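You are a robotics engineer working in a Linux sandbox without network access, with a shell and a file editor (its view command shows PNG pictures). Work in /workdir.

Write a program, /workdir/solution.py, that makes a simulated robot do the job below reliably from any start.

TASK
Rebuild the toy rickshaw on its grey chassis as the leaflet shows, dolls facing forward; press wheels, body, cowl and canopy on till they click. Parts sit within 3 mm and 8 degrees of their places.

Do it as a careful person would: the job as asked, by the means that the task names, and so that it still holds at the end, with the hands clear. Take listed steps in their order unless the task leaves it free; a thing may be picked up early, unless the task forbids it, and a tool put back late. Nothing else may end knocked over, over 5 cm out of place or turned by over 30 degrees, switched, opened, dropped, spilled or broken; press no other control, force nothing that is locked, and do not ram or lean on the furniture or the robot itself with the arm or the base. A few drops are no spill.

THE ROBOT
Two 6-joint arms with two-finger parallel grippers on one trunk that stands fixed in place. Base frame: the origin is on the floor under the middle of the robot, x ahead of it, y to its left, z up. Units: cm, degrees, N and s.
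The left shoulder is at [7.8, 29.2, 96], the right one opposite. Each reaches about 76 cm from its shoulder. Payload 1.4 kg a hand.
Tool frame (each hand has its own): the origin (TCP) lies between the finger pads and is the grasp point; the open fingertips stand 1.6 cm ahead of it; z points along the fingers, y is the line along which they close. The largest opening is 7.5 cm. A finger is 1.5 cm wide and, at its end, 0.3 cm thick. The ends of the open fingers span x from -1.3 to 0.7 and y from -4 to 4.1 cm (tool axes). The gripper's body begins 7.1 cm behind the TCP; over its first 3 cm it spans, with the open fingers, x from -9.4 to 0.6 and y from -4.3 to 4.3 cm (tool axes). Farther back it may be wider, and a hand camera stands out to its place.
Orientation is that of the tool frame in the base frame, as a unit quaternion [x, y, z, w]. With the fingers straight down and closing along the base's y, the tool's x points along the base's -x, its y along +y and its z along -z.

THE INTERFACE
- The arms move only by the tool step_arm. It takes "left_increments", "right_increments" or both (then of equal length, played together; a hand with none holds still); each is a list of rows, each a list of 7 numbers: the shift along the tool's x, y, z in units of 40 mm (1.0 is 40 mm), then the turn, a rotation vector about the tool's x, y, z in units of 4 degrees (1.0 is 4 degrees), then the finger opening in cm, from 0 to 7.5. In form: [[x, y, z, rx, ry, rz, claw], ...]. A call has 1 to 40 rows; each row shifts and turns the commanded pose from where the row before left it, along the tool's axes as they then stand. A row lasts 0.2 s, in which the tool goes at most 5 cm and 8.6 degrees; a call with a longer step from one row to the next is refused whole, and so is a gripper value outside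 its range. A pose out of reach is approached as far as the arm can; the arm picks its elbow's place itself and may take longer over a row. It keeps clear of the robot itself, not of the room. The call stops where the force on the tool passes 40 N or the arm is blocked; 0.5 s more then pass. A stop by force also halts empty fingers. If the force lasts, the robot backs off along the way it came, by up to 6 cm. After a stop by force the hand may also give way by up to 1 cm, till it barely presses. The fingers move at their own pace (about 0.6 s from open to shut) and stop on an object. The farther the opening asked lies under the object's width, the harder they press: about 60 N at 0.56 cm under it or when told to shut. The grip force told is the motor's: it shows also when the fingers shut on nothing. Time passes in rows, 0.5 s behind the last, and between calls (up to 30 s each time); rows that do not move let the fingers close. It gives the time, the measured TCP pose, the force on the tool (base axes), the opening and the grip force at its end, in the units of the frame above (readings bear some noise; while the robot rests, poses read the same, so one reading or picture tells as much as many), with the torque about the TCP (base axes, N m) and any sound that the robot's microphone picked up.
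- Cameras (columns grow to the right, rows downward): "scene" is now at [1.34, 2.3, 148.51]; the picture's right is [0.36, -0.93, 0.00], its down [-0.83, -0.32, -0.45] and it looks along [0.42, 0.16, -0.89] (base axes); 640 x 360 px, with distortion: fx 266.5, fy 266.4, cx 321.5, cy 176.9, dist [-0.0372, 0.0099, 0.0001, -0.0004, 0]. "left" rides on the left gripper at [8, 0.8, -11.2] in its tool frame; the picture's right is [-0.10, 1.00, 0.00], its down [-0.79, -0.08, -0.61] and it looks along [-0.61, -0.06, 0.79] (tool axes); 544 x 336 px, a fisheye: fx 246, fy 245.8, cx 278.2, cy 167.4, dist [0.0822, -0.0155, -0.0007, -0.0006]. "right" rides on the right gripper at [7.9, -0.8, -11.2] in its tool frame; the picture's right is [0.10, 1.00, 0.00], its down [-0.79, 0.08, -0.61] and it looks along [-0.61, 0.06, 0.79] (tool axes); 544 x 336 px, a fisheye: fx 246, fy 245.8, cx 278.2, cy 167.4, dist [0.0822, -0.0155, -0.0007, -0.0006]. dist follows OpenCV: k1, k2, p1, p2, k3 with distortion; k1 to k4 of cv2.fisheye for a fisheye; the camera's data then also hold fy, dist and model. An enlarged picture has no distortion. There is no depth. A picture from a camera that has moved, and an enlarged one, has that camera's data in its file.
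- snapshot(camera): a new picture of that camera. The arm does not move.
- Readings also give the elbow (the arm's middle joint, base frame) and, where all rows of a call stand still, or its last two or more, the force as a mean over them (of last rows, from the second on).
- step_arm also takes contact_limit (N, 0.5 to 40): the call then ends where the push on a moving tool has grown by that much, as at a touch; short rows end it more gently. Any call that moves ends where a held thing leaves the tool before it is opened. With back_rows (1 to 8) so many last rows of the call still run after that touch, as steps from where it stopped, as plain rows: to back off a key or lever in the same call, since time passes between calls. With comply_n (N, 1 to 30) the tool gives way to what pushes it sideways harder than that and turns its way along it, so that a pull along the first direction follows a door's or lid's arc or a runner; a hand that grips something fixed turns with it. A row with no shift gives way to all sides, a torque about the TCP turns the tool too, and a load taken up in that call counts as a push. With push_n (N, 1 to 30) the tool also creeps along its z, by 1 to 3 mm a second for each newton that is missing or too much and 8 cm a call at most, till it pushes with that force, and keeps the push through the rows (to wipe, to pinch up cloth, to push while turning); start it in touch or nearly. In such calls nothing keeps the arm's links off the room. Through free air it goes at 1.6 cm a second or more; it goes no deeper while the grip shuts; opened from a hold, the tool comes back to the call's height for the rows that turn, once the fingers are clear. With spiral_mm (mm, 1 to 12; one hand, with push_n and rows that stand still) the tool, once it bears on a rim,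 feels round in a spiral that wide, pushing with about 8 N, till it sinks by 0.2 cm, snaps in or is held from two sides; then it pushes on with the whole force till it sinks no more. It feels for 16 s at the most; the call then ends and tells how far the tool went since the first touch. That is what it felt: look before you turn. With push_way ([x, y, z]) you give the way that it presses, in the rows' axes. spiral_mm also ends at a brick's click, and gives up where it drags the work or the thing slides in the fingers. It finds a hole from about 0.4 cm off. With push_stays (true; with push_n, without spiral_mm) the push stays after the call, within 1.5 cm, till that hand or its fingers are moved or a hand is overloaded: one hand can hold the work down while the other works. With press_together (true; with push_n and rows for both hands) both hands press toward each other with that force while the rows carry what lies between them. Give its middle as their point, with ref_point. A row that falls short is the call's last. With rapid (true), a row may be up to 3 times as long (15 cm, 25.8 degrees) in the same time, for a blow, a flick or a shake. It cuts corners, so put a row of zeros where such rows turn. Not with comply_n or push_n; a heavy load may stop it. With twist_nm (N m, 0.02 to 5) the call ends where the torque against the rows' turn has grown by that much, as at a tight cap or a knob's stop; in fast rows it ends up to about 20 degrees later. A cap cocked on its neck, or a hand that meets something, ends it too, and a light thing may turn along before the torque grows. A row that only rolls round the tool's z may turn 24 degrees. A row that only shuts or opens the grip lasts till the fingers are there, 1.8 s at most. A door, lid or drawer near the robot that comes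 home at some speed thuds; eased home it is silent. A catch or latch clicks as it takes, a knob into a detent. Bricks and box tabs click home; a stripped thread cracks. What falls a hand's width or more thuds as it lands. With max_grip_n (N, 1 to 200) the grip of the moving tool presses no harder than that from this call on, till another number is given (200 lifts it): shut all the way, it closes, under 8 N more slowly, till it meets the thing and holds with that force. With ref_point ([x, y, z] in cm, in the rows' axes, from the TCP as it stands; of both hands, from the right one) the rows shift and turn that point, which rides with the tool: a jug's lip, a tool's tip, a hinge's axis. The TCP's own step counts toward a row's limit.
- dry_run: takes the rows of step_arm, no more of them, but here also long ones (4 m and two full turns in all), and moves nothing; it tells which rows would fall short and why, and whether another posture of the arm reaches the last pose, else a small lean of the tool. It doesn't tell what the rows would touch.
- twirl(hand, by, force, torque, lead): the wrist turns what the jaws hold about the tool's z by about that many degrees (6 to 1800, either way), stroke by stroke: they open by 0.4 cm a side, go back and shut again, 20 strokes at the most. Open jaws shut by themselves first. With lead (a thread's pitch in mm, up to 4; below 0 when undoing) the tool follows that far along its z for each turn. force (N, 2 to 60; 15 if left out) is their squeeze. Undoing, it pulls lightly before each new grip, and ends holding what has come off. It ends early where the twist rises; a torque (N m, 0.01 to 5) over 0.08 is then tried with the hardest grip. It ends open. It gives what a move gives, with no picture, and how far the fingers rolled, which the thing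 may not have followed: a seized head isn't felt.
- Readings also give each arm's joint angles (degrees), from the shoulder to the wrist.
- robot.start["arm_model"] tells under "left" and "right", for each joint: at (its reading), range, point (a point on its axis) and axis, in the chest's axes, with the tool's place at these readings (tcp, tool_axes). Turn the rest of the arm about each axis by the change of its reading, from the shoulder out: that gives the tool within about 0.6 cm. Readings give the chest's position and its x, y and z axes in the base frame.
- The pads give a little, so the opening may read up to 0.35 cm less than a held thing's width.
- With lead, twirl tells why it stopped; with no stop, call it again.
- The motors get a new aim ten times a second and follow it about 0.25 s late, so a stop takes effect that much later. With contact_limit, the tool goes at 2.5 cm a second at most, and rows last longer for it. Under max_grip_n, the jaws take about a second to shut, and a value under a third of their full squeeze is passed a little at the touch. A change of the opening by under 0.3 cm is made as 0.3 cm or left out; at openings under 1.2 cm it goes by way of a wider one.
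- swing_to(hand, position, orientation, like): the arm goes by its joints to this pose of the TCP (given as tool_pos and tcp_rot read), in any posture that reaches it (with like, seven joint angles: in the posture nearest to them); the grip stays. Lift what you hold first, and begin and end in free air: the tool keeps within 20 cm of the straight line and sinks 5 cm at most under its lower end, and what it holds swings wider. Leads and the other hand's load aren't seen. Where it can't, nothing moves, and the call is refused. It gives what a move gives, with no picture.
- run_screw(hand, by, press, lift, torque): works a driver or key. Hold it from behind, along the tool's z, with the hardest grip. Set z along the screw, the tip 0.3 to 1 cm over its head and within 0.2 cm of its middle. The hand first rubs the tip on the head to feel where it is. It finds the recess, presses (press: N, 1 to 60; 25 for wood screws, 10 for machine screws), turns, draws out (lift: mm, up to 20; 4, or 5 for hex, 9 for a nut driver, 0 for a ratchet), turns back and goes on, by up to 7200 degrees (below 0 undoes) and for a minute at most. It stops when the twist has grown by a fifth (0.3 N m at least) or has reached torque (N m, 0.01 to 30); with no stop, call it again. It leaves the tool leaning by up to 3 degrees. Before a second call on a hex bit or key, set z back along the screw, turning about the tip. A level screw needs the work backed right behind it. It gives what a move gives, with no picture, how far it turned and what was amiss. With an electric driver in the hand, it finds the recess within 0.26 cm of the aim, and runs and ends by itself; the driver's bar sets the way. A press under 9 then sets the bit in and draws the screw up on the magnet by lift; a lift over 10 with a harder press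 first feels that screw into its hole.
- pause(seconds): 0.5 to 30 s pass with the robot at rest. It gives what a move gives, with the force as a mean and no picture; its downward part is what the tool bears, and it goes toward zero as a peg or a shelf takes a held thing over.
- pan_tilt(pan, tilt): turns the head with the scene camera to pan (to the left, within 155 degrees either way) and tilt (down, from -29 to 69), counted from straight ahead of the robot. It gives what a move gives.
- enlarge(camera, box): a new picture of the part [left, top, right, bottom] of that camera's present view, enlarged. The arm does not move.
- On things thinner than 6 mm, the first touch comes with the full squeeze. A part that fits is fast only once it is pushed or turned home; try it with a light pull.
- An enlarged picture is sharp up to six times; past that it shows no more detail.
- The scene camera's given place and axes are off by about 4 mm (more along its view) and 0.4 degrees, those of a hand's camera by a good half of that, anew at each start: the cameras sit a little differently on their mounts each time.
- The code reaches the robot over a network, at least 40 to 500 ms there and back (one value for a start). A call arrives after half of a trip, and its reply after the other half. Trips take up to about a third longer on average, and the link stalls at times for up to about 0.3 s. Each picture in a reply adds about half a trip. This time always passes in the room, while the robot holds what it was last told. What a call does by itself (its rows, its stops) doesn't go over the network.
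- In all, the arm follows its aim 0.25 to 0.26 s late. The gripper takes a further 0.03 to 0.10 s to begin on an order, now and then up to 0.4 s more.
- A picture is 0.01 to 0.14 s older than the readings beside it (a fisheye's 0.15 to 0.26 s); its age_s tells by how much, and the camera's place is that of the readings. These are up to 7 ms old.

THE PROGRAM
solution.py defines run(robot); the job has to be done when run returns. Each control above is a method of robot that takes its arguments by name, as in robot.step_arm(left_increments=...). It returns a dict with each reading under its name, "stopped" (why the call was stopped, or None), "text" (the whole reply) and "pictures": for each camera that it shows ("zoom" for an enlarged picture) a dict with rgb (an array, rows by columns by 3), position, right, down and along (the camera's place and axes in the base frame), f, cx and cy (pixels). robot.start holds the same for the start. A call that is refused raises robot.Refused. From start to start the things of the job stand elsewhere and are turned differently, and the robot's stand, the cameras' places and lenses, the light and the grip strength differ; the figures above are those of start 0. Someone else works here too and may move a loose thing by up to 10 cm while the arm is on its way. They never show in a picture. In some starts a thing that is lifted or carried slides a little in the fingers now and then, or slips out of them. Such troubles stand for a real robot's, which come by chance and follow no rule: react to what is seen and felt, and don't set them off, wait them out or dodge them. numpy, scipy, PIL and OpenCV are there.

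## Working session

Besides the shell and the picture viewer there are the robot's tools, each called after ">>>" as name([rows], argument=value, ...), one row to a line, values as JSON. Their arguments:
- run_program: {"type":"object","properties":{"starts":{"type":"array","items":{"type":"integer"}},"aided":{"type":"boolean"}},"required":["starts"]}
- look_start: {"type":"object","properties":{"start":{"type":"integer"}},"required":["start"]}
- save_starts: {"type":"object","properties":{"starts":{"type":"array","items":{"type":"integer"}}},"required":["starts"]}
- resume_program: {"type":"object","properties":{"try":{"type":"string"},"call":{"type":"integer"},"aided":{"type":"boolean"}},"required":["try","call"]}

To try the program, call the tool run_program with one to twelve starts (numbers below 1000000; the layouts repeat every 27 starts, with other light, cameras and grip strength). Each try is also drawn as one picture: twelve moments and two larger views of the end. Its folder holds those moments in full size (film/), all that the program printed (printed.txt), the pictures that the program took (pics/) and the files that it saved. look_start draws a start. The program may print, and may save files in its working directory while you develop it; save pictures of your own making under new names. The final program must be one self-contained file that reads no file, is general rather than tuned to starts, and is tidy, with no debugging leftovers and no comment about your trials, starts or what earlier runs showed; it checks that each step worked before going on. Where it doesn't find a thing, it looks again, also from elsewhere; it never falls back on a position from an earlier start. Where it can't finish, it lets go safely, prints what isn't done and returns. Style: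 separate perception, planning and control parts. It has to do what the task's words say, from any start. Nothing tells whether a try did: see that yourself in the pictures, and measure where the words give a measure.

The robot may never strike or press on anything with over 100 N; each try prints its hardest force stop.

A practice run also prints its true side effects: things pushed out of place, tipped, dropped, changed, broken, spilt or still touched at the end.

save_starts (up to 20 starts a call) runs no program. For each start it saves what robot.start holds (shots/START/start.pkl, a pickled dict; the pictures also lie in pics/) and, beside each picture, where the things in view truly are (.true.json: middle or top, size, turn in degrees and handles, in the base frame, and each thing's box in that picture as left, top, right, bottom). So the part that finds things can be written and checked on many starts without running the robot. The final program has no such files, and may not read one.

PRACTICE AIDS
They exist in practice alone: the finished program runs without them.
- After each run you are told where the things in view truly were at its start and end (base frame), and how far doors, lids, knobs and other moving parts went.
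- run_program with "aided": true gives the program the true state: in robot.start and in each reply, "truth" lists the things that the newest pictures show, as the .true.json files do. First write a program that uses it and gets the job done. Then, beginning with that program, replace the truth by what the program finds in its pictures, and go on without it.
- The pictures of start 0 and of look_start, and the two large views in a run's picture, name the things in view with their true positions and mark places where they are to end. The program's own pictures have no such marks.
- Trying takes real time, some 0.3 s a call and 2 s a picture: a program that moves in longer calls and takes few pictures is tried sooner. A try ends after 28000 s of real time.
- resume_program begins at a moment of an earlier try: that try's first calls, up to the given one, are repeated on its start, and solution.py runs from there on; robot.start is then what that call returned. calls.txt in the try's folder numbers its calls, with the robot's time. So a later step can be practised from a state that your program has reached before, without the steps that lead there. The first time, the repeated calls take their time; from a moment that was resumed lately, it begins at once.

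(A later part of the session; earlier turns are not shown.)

View /tmp/a.png

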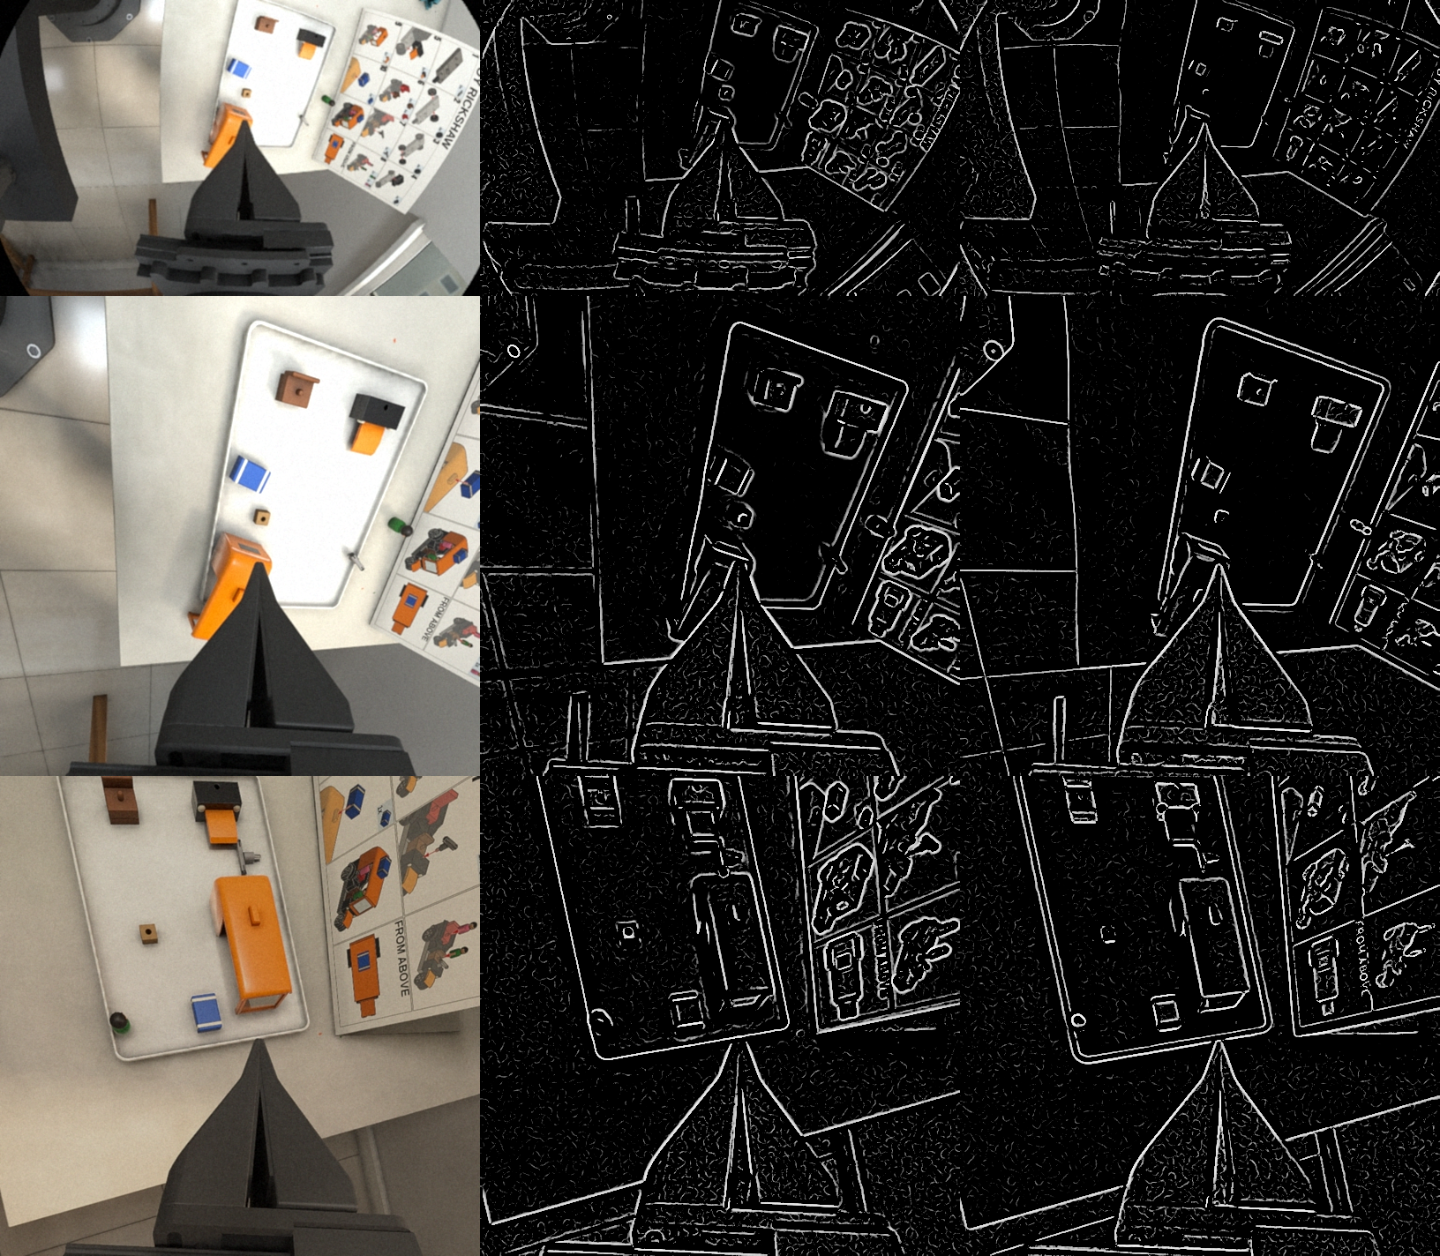

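```bash
cd /workdir; wc -l src/*.py exp/harness.py; cat src/geo.py src/shapes.py
```

```text
   155 src/belief.py
    66 src/eyes.py
   117 src/geo.py
   224 src/job.py
    75 src/kin.py
   132 src/parts.py
   455 src/plan.py
   229 src/rig.py
     6 src/scout.py
   177 src/shapes.py
   158 src/spot.py
   357 src/steps.py
   287 src/vision.py
   127 exp/harness.py
  2565 total
import numpy as np
from scipy.spatial.transform import Rotation

SKEW = np.array([np.cross(np.eye(3), axis) for axis in np.eye(3)]).reshape(3, 9)
UP = np.array([0.0, 0.0, 1.0])


def norm(v):
    return np.linalg.norm(v, axis=-1)


def unit(v):
    v = np.asarray(v, float)
    return v / (norm(v)[..., None] + 1e-12)


def direction(axis):
    return np.eye(3)["xyz".index(axis)] if isinstance(axis, str) else unit(axis)


def skew(v):
    return (v @ SKEW).reshape(*np.shape(v), 3)


def rot(vector):
    """The rotation matrix of a rotation vector in radians. Like most helpers here, it also takes stacks."""
    vector = np.asarray(vector, float)
    angle = norm(vector)[..., None, None] + 1e-12
    k = skew(vector) / angle
    return np.eye(3) + np.sin(angle) * k + (1 - np.cos(angle)) * k @ k


def rotvec(matrix):
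    return Rotation.from_matrix(matrix[:3, :3]).as_rotvec()


def pose(position=(0, 0, 0), axes=np.eye(3)):
    t = np.zeros((*np.broadcast_shapes(np.shape(position)[:-1], np.shape(axes)[:-2]), 4, 4))
    t[..., :3, :3], t[..., :3, 3], t[..., 3, 3] = axes, position, 1
    return t


def shift(x=0.0, y=0.0, z=0.0):
    return pose((x, y, z))


def turn(axis, degrees):
    return pose(axes=rot(direction(axis) * np.radians(degrees)[..., None]))


def inv(t):
    return pose(-np.einsum("...ji,...j->...i", t[..., :3, :3], t[..., :3, 3]), t[..., :3, :3].swapaxes(-1, -2))


def apply(t, points):
    points = np.asarray(points, float)
    return points @ t[..., :3, :3].swapaxes(-1, -2) + (t[..., :3, 3] if points.ndim == 1 else t[..., None, :3, 3])


def angle_to(a, b):
    """The angle in degrees between two directions."""
    return np.degrees(np.arccos(np.clip(np.sum(unit(a) * unit(b), -1), -1, 1)))


def angle_between(a, b):
    """The angle in degrees between the orientations of two poses."""
    return np.degrees(np.arccos(np.clip((np.sum(a[..., :3, :3] * b[..., :3, :3], (-1, -2)) - 1) / 2, -1, 1)))


def apart(a, b):
    """How far two poses of a tool are apart, in cm at its fingers' ends."""
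    return norm((a - b)[..., :3, 3]) + angle_between(a, b) / 40


def blend(a, b, s):
    return pose(a[:3, 3] + s * (b[:3, 3] - a[:3, 3]), a[:3, :3] @ rot(s * rotvec(inv(a) @ b)))


def frame_along(z, y):
    """Axes with this z, and with y as near to the given direction as can be."""
    z = unit(z)
    x = unit(np.cross(y, z))
    return np.stack([x, np.cross(z, x), np.broadcast_to(z, x.shape)], -1)


def heading(v):
    return np.degrees(np.arctan2(v[..., 1], v[..., 0]))


def wrap(degrees, period=360.0):
    return (degrees + period / 2) % period - period / 2


def orthonormal(matrix):
    u, _, v = np.linalg.svd(matrix)
    return u @ v


def adjoint(t):
    matrix = np.zeros((6, 6))
    matrix[:3, :3] = matrix[3:, 3:] = t[:3, :3]
    matrix[:3, 3:] = skew(t[:3, 3]) @ t[:3, :3]
    return matrix


def twist_pose(twist):
    return pose(twist[:3], rot(twist[3:]))


def pose_twist(t):
    return np.r_[t[:3, 3], rotvec(t)]


def spread(cm, degrees, at=None):
    """The covariance of a pose with these standard deviations along and about its axes, or those of frame `at`."""
    covariance = np.diag(np.r_[np.broadcast_to(cm, 3), np.radians(np.broadcast_to(degrees, 3))] ** 2)
    return covariance if at is None else adjoint(at) @ covariance @ adjoint(at).T
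import functools
import numpy as np
from scipy.spatial import ConvexHull
from geo import *

COLOURS = dict(
    table=(195, 190, 180), floor=(195, 190, 180), paper=(200, 195, 180), grey=(120, 118, 118), black=(32, 32, 32), finger=(38, 38, 38), hole=(10, 10, 10),
    steel=(120, 120, 120), lead=(75, 73, 73), red=(150, 35, 32), brown=(88, 48, 28), orange=(205, 110, 25),
    blue=(42, 65, 135), strap=(175, 170, 165), green=(40, 80, 40), pink=(140, 65, 80), skin=(140, 90, 55),
    hair=(38, 32, 28), yellow=(170, 130, 15), lamp=(150, 145, 125), wood=(140, 105, 60), hub=(105, 105, 105))


class Solid:
    """A convex piece of one colour: the hull of some points, swollen by a rounding radius."""

    def __init__(self, points, colour, radius=0.0, trust=1.0):
        self.points, self.colour, self.radius, self.trust = np.asarray(points, float), colour, radius, trust

    def moved(self, t):
        return Solid(apply(t, self.points), self.colour, self.radius, self.trust)


def box(x, y, z, colour, radius=0.0, trust=1.0):
    spans = [(-s, s) if np.isscalar(s) else sorted(s) for s in (x, y, z)]
    x, y, z = [(low + radius, high - radius) for low, high in spans]
    return Solid([(a, b, c) for a in x for b in y for c in z], colour, radius, trust)


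def slab(outline, y, colour, radius=0.0, trust=1.0):
    """An outline in the x-z plane, drawn out along y."""
    return Solid([(a, b, c) for a, c in outline for b in ((-y, y) if np.isscalar(y) else y)], colour, radius, trust)


def lathe(profile, colour, at=(0, 0, 0), axis="z", sides=20, trust=1.0):
    """A profile of (radius, height) pairs, turned about an axis."""
    angles = np.arange(sides) * 2 * np.pi / sides
    swell = 1 + (1 - np.cos(np.pi / sides)) * 0.6
    points = np.array([(r * swell * np.cos(a), r * swell * np.sin(a), h) for r, h in profile for a in angles])
    order = dict(x=[2, 0, 1], y=[1, 2, 0], z=[0, 1, 2])[axis]
    return Solid(points[:, order] + at, colour, trust=trust)


def mirrored(*solids):
    return [*solids, *(s.moved(np.diag([1.0, -1, 1, 1])) for s in solids)]


def drawn(sign, *strokes):
    """Bright (1) or dark (-1) lines between pairs of ends, as points along them and their directions."""
    parts = [np.linspace(a, b, int(norm(np.subtract(b, a)) / 0.8)) for a, b in strokes]
    return sign, np.float32(np.vstack(parts)), np.float32(np.vstack([unit(np.gradient(part, axis=0)) for part in parts]))


class Shape:
    """Solids made ready for sight tests (face planes) and for fitting (points along the edges).
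    `alike` tells in how many ways it can be turned about z with no change to be seen (0: in any way);
    `pinches` are (middle, axis, width, cost) of the places where two fingers can hold it;
    `lines` are the thin lines by which a pale thing is known."""

    def __init__(self, solids, pinches=(), alike=1, round_=False, spacing=0.2, lines=None):
        self.solids, self.pinches, self.alike, self.round, self.lines = solids, pinches, alike, round_, lines
        self.hulls = [ConvexHull(solid.points) for solid in solids]
        planes, starts, rows = [], [], []
        for index, (solid, hull) in enumerate(zip(solids, self.hulls)):
            faces = hull.equations
            if solid.radius > 0.05:
                bevels = (faces[:, None] + faces[hull.neighbors]).reshape(-1, 4)
                faces = np.vstack([faces, bevels / norm(bevels[:, :3])[:, None]])
            faces = faces[np.unique(faces.round(4), axis=0, return_index=True)[1]]
            starts.append(sum(map(len, planes)))
            planes.append(faces - [0, 0, 0, solid.radius])
            if solid.trust > 0:
                rows += [(*row, index) for row in self._edge_points(hull, spacing)]
        self.planes, self.starts = np.vstack(planes).astype(np.float32), np.array(starts)
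        rows = np.array(rows).reshape(-1, 14)
        self.point, self.tangent, self.face_a, self.face_b = (rows[:, i:i + 3] for i in (0, 3, 6, 9))
        self.length, self.owner = rows[:, 12], rows[:, 13].astype(int)
        self.radius = np.array([s.radius for s in solids])[self.owner]
        self.trust = np.array([s.trust for s in solids])[self.owner]
        self.sharp = (np.sum(self.face_a * self.face_b, 1) < 0.65) & (self.radius < 0.04)
        self.colours = np.array([COLOURS[s.colour] for s in solids], float)
        self.unseen = np.array([s.colour == "floor" for s in solids])
        for out, along in ((self.face_a, self.face_b), (self.face_b, self.face_a)):
            beyond = self._heights(self.point + 0.06 * out - 0.03 * along)
            same = np.all(self.colours[:, None] == self.colours[self.owner], 2)
            self.sharp &= ~np.any((beyond < 0) & same, 0)
        corners = np.vstack([s.points + s.radius * way for s in solids for way in (*np.eye(3), *-np.eye(3))])
        self.corners = corners[ConvexHull(corners).vertices]
        self.low, self.high = corners.min(0), corners.max(0)
        self.middle, self.reach = (self.low + self.high) / 2, norm(self.high - self.low) / 2

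    @staticmethod
    def _edge_points(hull, spacing):
        for face, neighbours in enumerate(hull.neighbors):
            for corner, other in enumerate(neighbours):
                a, b = hull.equations[face, :3], hull.equations[other, :3]
                if other < face or a @ b > 0.9999:
                    continue
                start, end = hull.points[np.delete(hull.simplices[face], corner)]
                length = norm(end - start)
                count = max(1, int(round(length / spacing)))
                for s in (np.arange(count) + 0.5) / count:
                    yield (*(start + s * (end - start)), *((end - start) / length), *a, *b, length / count)

    def joined(self, other, t):
        return Shape([*self.solids, *(solid.moved(t) for solid in other.solids)], self.pinches)

    def nearest_alike(self, t, other):
        """Of the poses in which the shape looks as it does in `t`, the one that is nearest to another."""
        poses = t @ turn("z", np.arange(0, 360, 360 / (self.alike or 360)))
        return poses[angle_between(poses, other).argmin()]

    def cast(self, origin, rays):
        """Distance along each unit ray to the first solid that it meets (inf if none), and that solid."""
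        depth, solid = np.full(len(rays), np.inf), np.zeros(len(rays), int)
        to_middle = self.middle - origin
        along = rays @ to_middle
        near = np.flatnonzero(to_middle @ to_middle - along ** 2 < self.reach ** 2)
        if len(near):
            height = (self.planes[:, :3] @ origin + self.planes[:, 3]).astype(np.float32)[:, None]
            slope = self.planes[:, :3] @ rays[near].T.astype(np.float32)
            slope[slope == 0] = 1e-9
            crossing = -height / slope
            enter = np.maximum.reduceat(np.where(slope < 0, crossing, 0), self.starts)
            leave = np.minimum.reduceat(np.where(slope > 0, crossing, np.inf), self.starts)
            enter[(enter >= leave) | (enter <= 0) | self.unseen[:, None]] = np.inf
            solid[near] = enter.argmin(0)
            depth[near] = enter.min(0)
        return depth, solid

    def _heights(self, points):
        return np.maximum.reduceat(self.planes[:, :3] @ points.T.astype(np.float32) + self.planes[:, 3:], self.starts)

    def gap(self, t, spheres, most=2.0):
        """For each set of spheres (x, y, z, radius), at least how far it is from the shape at pose `t`."""
        points, radii = (spheres[..., :3] - t[:3, 3]) @ t[:3, :3], spheres[..., 3]
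        gaps = norm(np.maximum(np.abs(points - self.middle) - (self.high - self.middle), 0)) - radii
        near = gaps < most
        if near.any():
            exact = self._heights(points[near]).min(0) - radii[near]
            gaps[near] = np.where(gaps[near] > -radii[near], np.maximum(gaps[near], exact), exact)
        return np.minimum(gaps.min(-1), most)

    def skin(self):
        """Some points of the surface, as spheres."""
        points = np.vstack([self.point[::1 + len(self.point) // 110], self.corners[::1 + len(self.corners) // 40]])
        return np.column_stack([points, np.zeros(len(points))])

    def main_colours(self):
        colours, kinds = np.unique(self.colours, axis=0, return_inverse=True)
        areas = np.bincount(kinds.ravel(), [hull.area for hull in self.hulls])
        return colours[(areas > 0.2 * areas.max()) & (colours.min(1) < 150)]

    def balance(self):
        """The centre of its weight."""
        return np.average([s.points.mean(0) for s in self.solids], 0, [hull.volume for hull in self.hulls])

    def steadiness(self, down):
        """By how many degrees it can be tipped, lying with this direction down, before it falls."""
        points = (self.corners - self.balance) @ frame_along(down, (0.1, 1, 0.2))
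        height = points[:, 2].max()
        feet = points[points[:, 2] > height - 0.04, :2]
        return np.degrees(np.arctan2(-ConvexHull(feet, qhull_options="QJ").equations[:, 2].max(), height)) if len(feet) > 2 else 0.0

    def rests(self):
        """The poses in which it can lie over the origin on the plane z = 0, each with its steadiness."""
        downs = [-UP, UP, (1, 0, 0), (-1, 0, 0)] if self.round else [-UP, *ConvexHull(self.corners).equations[:, :3]]
        found = []
        for steadiness, down in sorted(((self.steadiness(down), down) for down in map(unit, downs)), key=lambda e: -e[0]):
            lying = self.round and down[2] == 0
            if (steadiness > 2.5 or lying) and all(angle_to(down, -t[2, :3]) > 12 for t, _ in found):
                t = pose(axes=frame_along(-down, (0, 1, 0) if abs(down[1]) < 0.8 else UP).T)
                found.append((shift(*-apply(t, self.middle)[:2], (self.corners @ down).max()) @ t, max(steadiness, 8 * lying)))
        return found
```

```bash
cd /workdir; cat src/parts.py src/spot.py src/scout.py
```

```text
import functools
from shapes import *


def peg(x, y, low, top, colour):
    return lathe([(0.29, low), (0.29, top - 0.15), (0.18, top)], colour, (x, y, 0), sides=12)


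def stub(x, inner, outer):
    return lathe([(0.25, inner), (0.25, outer - 0.12), (0.16, outer)], "steel", (x, 0, 0.7), "y", 12, 0.3)


def bevelled(x, y, z, colour, bevel=0.15):
    """A key that narrows at its top."""
    return Solid([*box(x, y, (z[0], z[1] - bevel), colour).points,
                  *box((x[0] + bevel, x[1] - bevel), y - bevel, z, colour).points], colour)


def arch(x, z, inner, outer, y, colour):
    angles = np.radians(np.linspace(25, 155, 7))
    return [slab([(x + r * np.cos(a), z + r * np.sin(a)) for a in pair for r in (inner, outer)], y, colour)
            for pair in zip(angles, angles[1:])]


def dome(radius, low, colour, at, axis="z", rings=7, sides=20, trust=1.0):
    """The part of a ball that lies more than `low` beyond its middle."""
    angles = np.linspace(np.arcsin(low / radius), 1.53, rings)
    return lathe(zip(radius * np.cos(angles), radius * np.sin(angles)), colour, at, axis, sides, trust)


def doll(colour):
    head = (0, 0, 3.235)
    return Shape([lathe([(0.86, 0), (0.89, 0.3), (0.89, 1.8), (0.67, 2.3), (0.3, 2.55)], colour, sides=24),
                  dome(0.825, -0.8, "skin", head, rings=12), dome(0.85, 0.41, "hair", head, rings=5),
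                  dome(0.845, -0.16, "hair", head, "x").moved(turn("z", 180)),
                  *mirrored(dome(0.107, -0.09, "hair", (0.72, 0.28, 3.3), "x", 4, 6, 0.5))], across(1.2, 1.78, 0), round_=True)


def across(height, width, cost):
    """Pinches from all sides of something round."""
    return [((0, 0, height), (np.cos(a), np.sin(a), 0), width, cost) for a in np.radians(range(0, 180, 30))]


CHASSIS = Shape([
    box((0, 12.9), 2.5, (0, 1.2), "grey", 0.03), box((12.9, 15.5), 0.365, (0.02, 1.2), "black"),
    box((-0.28, 0), 2.38, (0.28, 0.81), "black"), bevelled((8.5, 9.27), 0.84, (1.2, 1.93), "grey"),
    *mirrored(stub(2.82, 2.5, 3.3), stub(14.73, 0.365, 1.19), peg(3.52, 1.3, 1.2, 2, "grey"), peg(12.01, 1.3, 1.2, 2, "grey"))],
    [((x, 0, 0.6), "y", 5.0, abs(x - 7.5) / 4) for x in (1.0, 4.8, 6.0, 7.2, 8.6, 10.2, 11.6)])
WHEEL = Shape([lathe([(1.55, 0), (1.7, 0.22), (1.7, 0.87), (1.55, 1.02)], "black", sides=32),
               lathe([(1.1, 0.9), (1.1, 1.025)], "hub", sides=24, trust=0.5),
               lathe([(0.3, -0.005), (0.3, 0.1)], "hole", sides=12, trust=0.7)],
              across(0.55, 3.4, 0), alike=0, round_=True)
BODY = Shape([
    box(3.5, 2.5, (0, 0.9), "black"), box((-3.5, -3.14), 2.5, (0.9, 3.2), "black"),
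    box((3.15, 3.5), 2.5, (0.9, 2.4), "black"), box((-3.76, -3.5), 2.76, (2.45, 2.7), "black"),
    box((-0.09, 0.21), 0.8, (0.9, 1.5), "black"), box((-3.53, -3.5), 1.02, (1.04, 1.79), "yellow"),
    *mirrored(slab([(-3.5, 0.9), (-3.5, 3.2), (0.81, 3.2), (1.41, 2.0), (1.41, 0.9)], (2.14, 2.5), "black"),
              slab([(1.41, 0.9), (1.41, 1.37), (3.15, 2.4), (3.5, 2.4), (3.5, 0.9)], (2.14, 2.5), "black"),
              box((-3.5, 0.6), (2.5, 2.76), (2.45, 2.7), "black"), *arch(-0.7, -0.485, 2.02, 2.24, (2.5, 3.71), "black"),
              box((-3.56, -3.5), (1.4, 2.25), (1.15, 2.0), "red"))],
    [((-0.3, 0, 2.57), "y", 5.52, 0), ((2.7, 0, 0.9), "y", 5.0, 2), ((3.325, 0, 1.8), "x", 0.35, 3),
     ((-3.2, 1.9, 1.6), "z", 3.2, 4), ((-3.2, -1.9, 1.6), "z", 3.2, 4)])
COWL = Shape([
    box((-1.5, 0.9), 2.5, (0, 2.68), "black"), lathe([(0.29, 2.66), (0.29, 2.685)], "hole", (-0.9, 0, 0), sides=12),
    *mirrored(lathe([(0.425, 0.9), (0.34, 1.03), (0.13, 1.09)], "lamp", (0, 2.01, 1.975), "x", 12)),
    slab([(0.9, 1.48), (0.9, 1.77), (2.53, 1.87), (3.72, 1.57), (4.19, 1.18)], 1.59, "orange")],
    [((-0.2, 0, 1.6), "y", 5.0, 0), ((-0.3, 0, 2.3), "x", 2.4, 2), *(((-0.3, y, 1.34), "z", 2.68, 2) for y in (-1.7, 0, 1.7))])
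SEAT = Shape([box(1.2, 1.49, (0, 1.99), "brown", 0.08), box((-1.49, -1.11), 1.49, (0.92, 3.2), "brown", 0.12),
              peg(0, 0, 1.99, 2.79, "brown")],
             [((-0.1, 0, 1.4), "y", 2.98, 0), ((-0.15, 0, 1.5), "x", 2.69, 1), ((-1.3, 0, 2.7), "x", 0.38, 3)])
BENCH = Shape([box((-1.83, 1.06), 2.05, (0, 1.3), "red", 0.16), box((-1.83, -1.12), 2.05, (1.27, 4.03), "red", 0.22),
               peg(0, 0, 1.3, 2.09, "red")],
              [((-1.475, 0, 3.2), "y", 4.1, 0), ((-0.4, 0, 0.65), "y", 4.1, 0.5), ((-1.475, 0, 3.2), "x", 0.71, 0.5),
               ((0, 1.3, 0.65), "z", 1.3, 2), ((0, -1.3, 0.65), "z", 1.3, 2)])
HANDLEBAR = Shape([lathe([(0.15, -0.9), (0.235, -0.77), (0.235, 0)], "steel", sides=12, trust=0.5),
                   lathe([(0.48, 0), (0.48, 1.19)], "lead"), lathe([(0.315, -1.7), (0.315, 1.7)], "lead", (0, 0, 1.47), "y", 12)],
                  [*(((x, 0, 1.47), "y", 3.4, 0.5 + 5 * abs(x)) for x in (-0.15, 0, 0.15)), ((0, 0, 1.5), "x", 0.62, 1.5),
                   ((0, 0, 0.65), "x", 0.96, 0), ((0, 0, 0.55), "y", 0.96, 1.5), ((0, 0, 0.44), "z", 2.68, 3),
                   *(((0, y, 1.47), "z", 0.62, abs(y)) for y in (-1.5, -1.15, 1.15, 1.5))], alike=2)
DRIVER, PASSENGER = doll("green"), doll("pink")
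QUARTER = np.radians(np.linspace(0, 90, 6))


def roof_rib(x, low, top):
    return [(x, side * y, z) for side in (-1, 1)
            for y, z in [(2.85, low), *zip(1.98 + 0.87 * np.cos(QUARTER), top - 0.69 + 0.69 * np.sin(QUARTER))]]


def screen_frame(low, top, y):
    return slab([(6.6 - 0.107 * z - back, z) for z in (low, top) for back in (0, 0.54)], y, "orange")


CANOPY = Shape([
    Solid([*(p for a in QUARTER for p in roof_rib(-5.13 - 1.47 * np.cos(a), 4, 4.54 + 1.07 * np.sin(a))),
           *roof_rib(-2.55, 4, 5.61)], "orange"),
    Solid([*roof_rib(-2.55, 4.8, 5.61), *roof_rib(4.9, 4.8, 5.61), *roof_rib(6.17, 4.69, 5.42)], "orange"),
    box((-6.6, -6.35), 2.6, (0, 4), "orange"), box((-6.62, -6.6), 1.4, (2.17, 3.57), "lead"),
    screen_frame(0, 0.67, 2.13), screen_frame(4.52, 5, 2.13), bevelled((-2.65, -0.85), 0.4, (5.61, 6.4), "orange"),
    *mirrored(box((-6.6, -2.55), (2.6, 2.85), (0, 4), "orange"), screen_frame(0, 5, (2.13, 2.5)))],
    [((-1.0, 0, 4.85), "y", 5.65, 0.5), ((-3.2, 0, 4.0), "y", 5.65, 0), ((2.5, 0, 4.85), "y", 5.65, 2),
     ((-4.3, 1.7, 2.8), "z", 5.61, 3), ((-4.3, -1.7, 2.8), "z", 5.61, 3)])
SUITCASE = Shape([box(1.9, 1.3, (0, 1.59), "blue", 0.1), box((1.24, 1.58), 1.315, (0.06, 1.62), "strap"),
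                  box((-1.58, -1.24), 1.315, (0.06, 1.62), "strap")],
                 [((0, 0, 0.85), "y", 2.6, 0), ((0, 0, 0.85), "x", 3.8, 0.3), ((0, 0, 0.795), "z", 1.59, 1)], alike=2)
BLOCK = Shape([box(0.9, 0.9, (0, 1.2), "wood")], alike=4)
PAGE = shift(z=0.2) @ turn("y", 30)
LEAFLET = Shape([slab([(0, 0), (19.3, 0), (15.1, 26.5), (0, 0.2)], 21, "paper")], spacing=1.0, lines=drawn(
    -1, *(apply(PAGE, [(0, -20, z), (0, 20, z)]) for z in (-0.16, 0.72, 9.56, 18.32, 27.12)),
    *(apply(PAGE, [(0, y, 1), (0, y, 27)]) for y in (-20.24, -10.16, 0, 10.16, 20.24))))
TRAY_FLOOR = 0.4
TRAY = Shape([box(15.4, 10.9, (0, TRAY_FLOOR), "floor", trust=0), *mirrored(box(15.5, (10.6, 11), (0, 1.5), "table")),
              box((15.1, 15.5), 11, (0, 1.5), "table"), box((-15.5, -15.1), 11, (0, 1.5), "table")], alike=2, spacing=1.0,
             lines=drawn(1, *([(-14, y, 1.5), (14, y, 1.5)] for y in (-10.8, 10.8)), *([(x, -9.5, 1.5), (x, 9.5, 1.5)] for x in (-15.3, 15.3))))

BASE_PLATE = Shape([box((-20, 18), 38, (78, 86.5), "black", trust=0)])
UNSEEN = Shape([box((20, 120), 100, (0, 12), "black", trust=0), box((52, 120), 100, (0, 30), "black", trust=0),
                *mirrored(box((0, 120), (58, 100), (0, 80), "black", trust=0))])
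MAST = Shape([box((-12, 0), 4, (86, 150), "black", trust=0)])

FINGER_SECTIONS = [  # z; then x and the inner and outer y of the front edge; then those of the back edge
    (1.52, 0.5, 0, 0.05, -0.25, 0.05, 0.1), (1.3, 0.65, 0, 0.25, -0.54, 0, 0.27), (0, 0.68, 0, 0.44, -1.7, 0, 0.49),
    (-1.5, 0.66, 0, 0.73, -3.06, 0.08, 0.76), (-3, 0.67, 0.16, 1.34, -4.39, 0.17, 1.41),
    (-4.5, 0.66, 0.21, 1.97, -6.18, 0.32, 1.66), (-6.2, 0.66, 0.43, 2.58, -9.14, 0.3, 1.5)]


@functools.lru_cache(maxsize=64)
def gripper(width):
    """The hand at an opening, in the tool frame."""
    rings = [[(xf, width / 2 + a, z), (xf, width / 2 + b, z), (xb, width / 2 + c, z), (xb, width / 2 + d, z)]
             for z, xf, a, b, xb, c, d in FINGER_SECTIONS]
    pieces = [Solid(a + b, "finger", trust=float(a[0][2] > -2)) for a, b in zip(rings, rings[1:])]
    return Shape([*mirrored(*pieces), box((-9.4, 0.7), 5.5, (-10, -6.2), "finger", trust=0)], spacing=0.3)
import cv2
import numpy as np
from geo import *
from vision import *


def resemblance(seen, colours):
    """How much tones, taken relative to the table's, look like each of some colours lit from above: from 0 to 1."""
    wanted = 0.75 * (tones(colours) - tones(COLOURS["table"]))
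    off, strength, hue = seen[..., None, :] - wanted, norm(wanted[:, 1:]), unit(wanted[:, 1:] + 1e-6)
    paler, beside = np.sum(off[..., 1:] * hue, -1), off[..., 1] * hue[:, 1] - off[..., 2] * hue[:, 0]
    misfit = (off[..., 0] / 0.33) ** 2 + (paler / (0.07 + 0.35 * strength)) ** 2 + (beside / (0.07 + 0.15 * strength)) ** 2
    return np.exp(-0.5 * misfit) * np.clip(norm(seen)[..., None] / norm(wanted) * 4 - 0.8, 0, 1)


def bareness(seen):
    """How much such tones look like the table, a tray or a faint shadow on them."""
    return np.clip((seen[..., 0] + 0.45) / 0.35, 0, 1) * np.clip((0.4 - norm(seen[..., 1:])) / 0.2, 0, 1)


def swollen(image, pixels):
    return cv2.dilate(image, cv2.getStructuringElement(cv2.MORPH_ELLIPSE, (2 * int(pixels) + 1,) * 2))


class Overview:
    """A picture of the table from above, made ready for seeking things in it. Poses are in the camera's frame."""

    STRIDE = 3

    def __init__(self, picture, table, known):
        self.picture = picture
        self.pixels = np.stack(np.meshgrid(*(np.arange(1, size, self.STRIDE) for size in picture.size)), -1)
        self.rays = picture.rays(self.pixels)
        self.update(table, known)
        self.scale = picture.focal[0] / np.percentile(self.distances(self.rays, 0), 30)
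        coarse, size = picture.sample(self.pixels, picture.blurred(1.4)), self.scale / self.STRIDE
        white = np.median(coarse[(coarse[..., 0] >= np.percentile(coarse[..., 0], 65))], 0)
        light = cv2.morphologyEx(coarse[..., 0], cv2.MORPH_CLOSE, np.ones((int(9 * size),) * 2))
        light = cv2.GaussianBlur(np.maximum(light, white[0] - 0.3), (0, 0), 2 * size)
        self.tones = picture.tones - white
        self.tones[..., 0] += white[0] - cv2.resize(light, tuple(picture.size))

    def update(self, table, known):
        """`table` is a level pose on the table's top; `known` holds the shapes and poses of what is known to be there."""
        self.table, self.known = table, known
        self.cover = first_hits(known, self.rays.reshape(-1, 3))[0].reshape(self.rays.shape[:2])

    def distances(self, rays, height):
        """How far along each ray it is to this height over the table."""
        return (self.table[:3, 3] @ self.table[:3, 2] + height) / np.minimum(rays @ self.table[:3, 2], -0.05)

    def shows(self, points, margin=4):
        """Which points are in the picture and not behind anything known."""
        pixels = self.picture.pixels(points)
        cells = np.clip(pixels // self.STRIDE, 0, np.array(self.cover.shape[::-1]) - 1).astype(int)
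        return self.picture.inside(pixels, margin) & (self.cover[cells[..., 1], cells[..., 0]] > norm(points) - 1)

    def seen(self, pixels, blur):
        return self.picture.sample(pixels, cv2.GaussianBlur(self.tones, (0, 0), blur))

    def spots(self, shape, likely, count):
        """Rays toward the patches that have the colours and the size of a shape. `likely` is a test for points."""
        size, distances = shape.reach * self.scale / self.STRIDE, self.distances(self.rays, 1.2)
        alike = resemblance(self.seen(self.pixels, 1), shape.main_colours).astype(np.float32)
        alike *= 1 - swollen(np.uint8(self.cover < distances - 0.3), 1.5)[..., None]
        near, far = (cv2.GaussianBlur(alike, (0, 0), share * size).reshape(alike.shape) for share in (0.35, 1.3))
        merit = np.sqrt(np.maximum(near - far, 0)).mean(-1)
        peaks = (merit >= swollen(merit, 0.6 * size)) & (merit > 0.12)
        peaks[peaks] = likely(apply(inv(self.table), self.rays[peaks] * distances[peaks, None]))
        return self.rays[peaks][np.argsort(-merit[peaks])[:count]]

    def guesses(self, shape, ray):
        """Tries a shape in each rest and heading near a ray; gives merits and unlike poses, the best first."""
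        cell, inner, slide = shape.reach / 10, 12, 5
        axes, distance = frame_along(ray, (0, 1, 0)), self.distances(ray, 1.2)
        steps = np.arange(-inner - slide, inner + slide + 1) * cell
        rays = unit(ray * distance + steps[:, None, None] * axes[:, 0] + steps[:, None] * axes[:, 1])
        pixels = self.picture.pixels(rays)
        seen = self.seen(pixels, max(0.5, 0.35 * cell * self.scale))
        colours, kinds = np.unique(shape.colours, axis=0, return_inverse=True)
        layers = np.dstack([resemblance(seen, colours), bareness(seen)])
        cover = np.where(self.picture.inside(pixels), first_hits(self.known, rays.reshape(-1, 3))[0].reshape(rays.shape[:2]), 0)
        layers[np.isfinite(cover), -1] = 0.75
        layers[cover < distance - 0.5, :-1] = 0.35
        windows = np.lib.stride_tricks.sliding_window_view(layers, (2 * inner + 1,) * 2, (0, 1)).reshape((2 * slide + 1) ** 2, -1)
        shifts, core, found = rays[inner:-inner, inner:-inner].reshape(-1, 3), rays[slide:-slide, slide:-slide].reshape(-1, 3), []
        for rest, _ in shape.rests:
            height = apply(rest, shape.middle)[2] + 0.2
            alike = (shape.alike or 24) if abs(rest[2, 2]) > 0.9 else 1
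            for turned in pose(axes=self.table[:3, :3]) @ turn("z", np.arange(0, 360 / alike, 15)) @ rest:
                turned[:3, 3] = -turned[:3, :3] @ shape.middle
                t = pose(ray * self.distances(ray, height)) @ turned
                depth, solid = shape.cast(inv(t)[:3, 3], core @ t[:3, :3])
                within = np.isfinite(depth)
                ring = swollen(np.uint8(within).reshape(2 * inner + 1, -1), 2).ravel() - within
                inside = (kinds.ravel()[solid] == np.arange(len(colours))[:, None]) * within
                merits = windows[:, :inside.size] @ inside.ravel() / within.sum() * (windows[:, inside.size:] @ ring / ring.sum())
                best = shifts[merits.argmax()]
                found.append((merits.max() + 0.03 * (rest[2, 2] > 0.9), pose(best * self.distances(best, height)) @ turned))
        unlike = []
        for merit, t in sorted(found, key=lambda entry: -entry[0]):
            if all(angle_between(t, shape.nearest_alike(other, t)) > 50 for _, other in unlike):
                unlike.append((merit, t))
        return unlike

    def ridges(self, sign):
        """For eight directions, how much each pixel looks like a thin line: a bright one, or with sign -1 a dark one."""
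        width = max(0.9, 0.14 * self.scale)
        dy, dx = np.gradient(cv2.GaussianBlur(self.picture.tones[..., 0], (0, 0), width))
        (dxy, dxx), dyy = np.gradient(dx), np.gradient(dy, axis=0)
        maps = []
        for angle in np.arange(8) * np.pi / 8:
            c, s = np.cos(angle), np.sin(angle)
            across = s * s * dxx - 2 * c * s * dxy + c * c * dyy
            ridge = np.maximum(width ** 2 * (-sign * across - np.abs(dxx + dyy - across)) - 0.5 * width * np.hypot(dx, dy) - 0.001, 0)
            maps.append(np.float32(ridge / (ridge + 0.006)))
        return maps

    def traces(self, shape, headings):
        """The poses in which a standing shape's thin lines suit the picture best, and the share of them that is seen."""
        sign, points, tangents = shape.lines
        ridges = self.ridges(sign)

        def scores(poses, slack, stride):
            maps = np.array([cv2.GaussianBlur(swollen(ridge, slack * self.scale), (0, 0), 0.5 + 0.3 * slack * self.scale) for ridge in ridges])
            for batch in np.array_split(poses.astype(np.float32), 1 + len(poses) // 3000):
                here, there = (apply(batch, p[::stride]) for p in (points, points + 0.3 * tangents))
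                pixels = self.picture.pixels(here)
                ways = np.rint(heading(self.picture.pixels(there) - pixels) / 22.5).astype(int) % 8
                columns, rows = np.moveaxis(np.clip(pixels + 0.5, 0, self.picture.size - 1).astype(int), -1, 0)
                yield np.mean((maps[ways, rows, columns] - 0.15 - 0.2 * slack) * self.shows(here), 1)

        spots = np.stack(np.meshgrid(np.arange(30, 95, 1.5), np.arange(-50, 70, 1.5), 0), -1).reshape(-1, 3)
        poses = (self.table @ pose(spots)[self.picture.inside(self.picture.pixels(apply(self.table, spots)))][:, None]
                 @ turn("z", headings)).reshape(-1, 4, 4)
        merit, best = np.concatenate(list(scores(poses, 0.9, 3))), []
        while len(best) < 4 and np.isfinite(merit).any():
            best.append(poses[merit.argmax()])
            merit[apart(poses, best[-1]) < 4] = -np.inf
        best = np.reshape(best, (-1, 4, 4))
        for slack, width in ((0.45, 1), (0.2, 0.5), (0.1, 0.25), (0, 0.12), (0, 0.05)) if len(best) else ():
            twists = SCATTER[:500] * width * [0.7, 0.7, 0.5, 0.02, 0.02, 0.04]
            poses = best[:, None] @ pose(twists[:, :3], rot(twists[:, 3:]))
            merit = np.concatenate(list(scores(poses.reshape(-1, 4, 4), slack, 1))).reshape(len(best), -1)
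            best = poses[np.arange(len(best)), merit.argmax(1)]
        return sorted(zip(merit.max(-1, initial=0), best), key=lambda entry: -entry[0]) if len(best) else []

    def brink(self, points):
        """The table's front edge: the nearest long step in lightness before some points on the table.
        Gives a level pose on it whose x points to the table, in the table's frame; or None."""
        lines = shift(y=points[:, 1].mean()) @ pose(np.outer(np.arange(12, 60, 0.25), (1, 0, 0)))[:, None] @ turn("z", np.arange(-15, 15, 0.5))
        lines = lines[apply(inv(lines), points)[..., 0].min(-1) > 1]
        on, off = (apply(self.table @ lines, np.outer(np.arange(-36, 37, 1.5), (0, 1, 0)) + [x, 0, 0]) for x in (0.45, -0.45))
        shown = self.shows(on) & self.shows(off)
        steps = np.subtract(*(self.picture.sample(self.picture.pixels(side))[..., 0] for side in (on, off))) if len(lines) else shown
        shares = np.sum(np.clip(steps / 0.08, 0, 1) * shown, 1) / np.maximum(shown.sum(1), 20)
        clear = shares > max(0.55, 0.85 * shares.max(initial=0))
        return lines[clear][np.argmax((lines[:, 0, 3] + 20 * shares)[clear])] if clear.any() else None
from steps import *


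class Scout:
    def __init__(self, rig, eyes, worker):
        self.rig, self.eyes, self.worker = rig, eyes, worker
```

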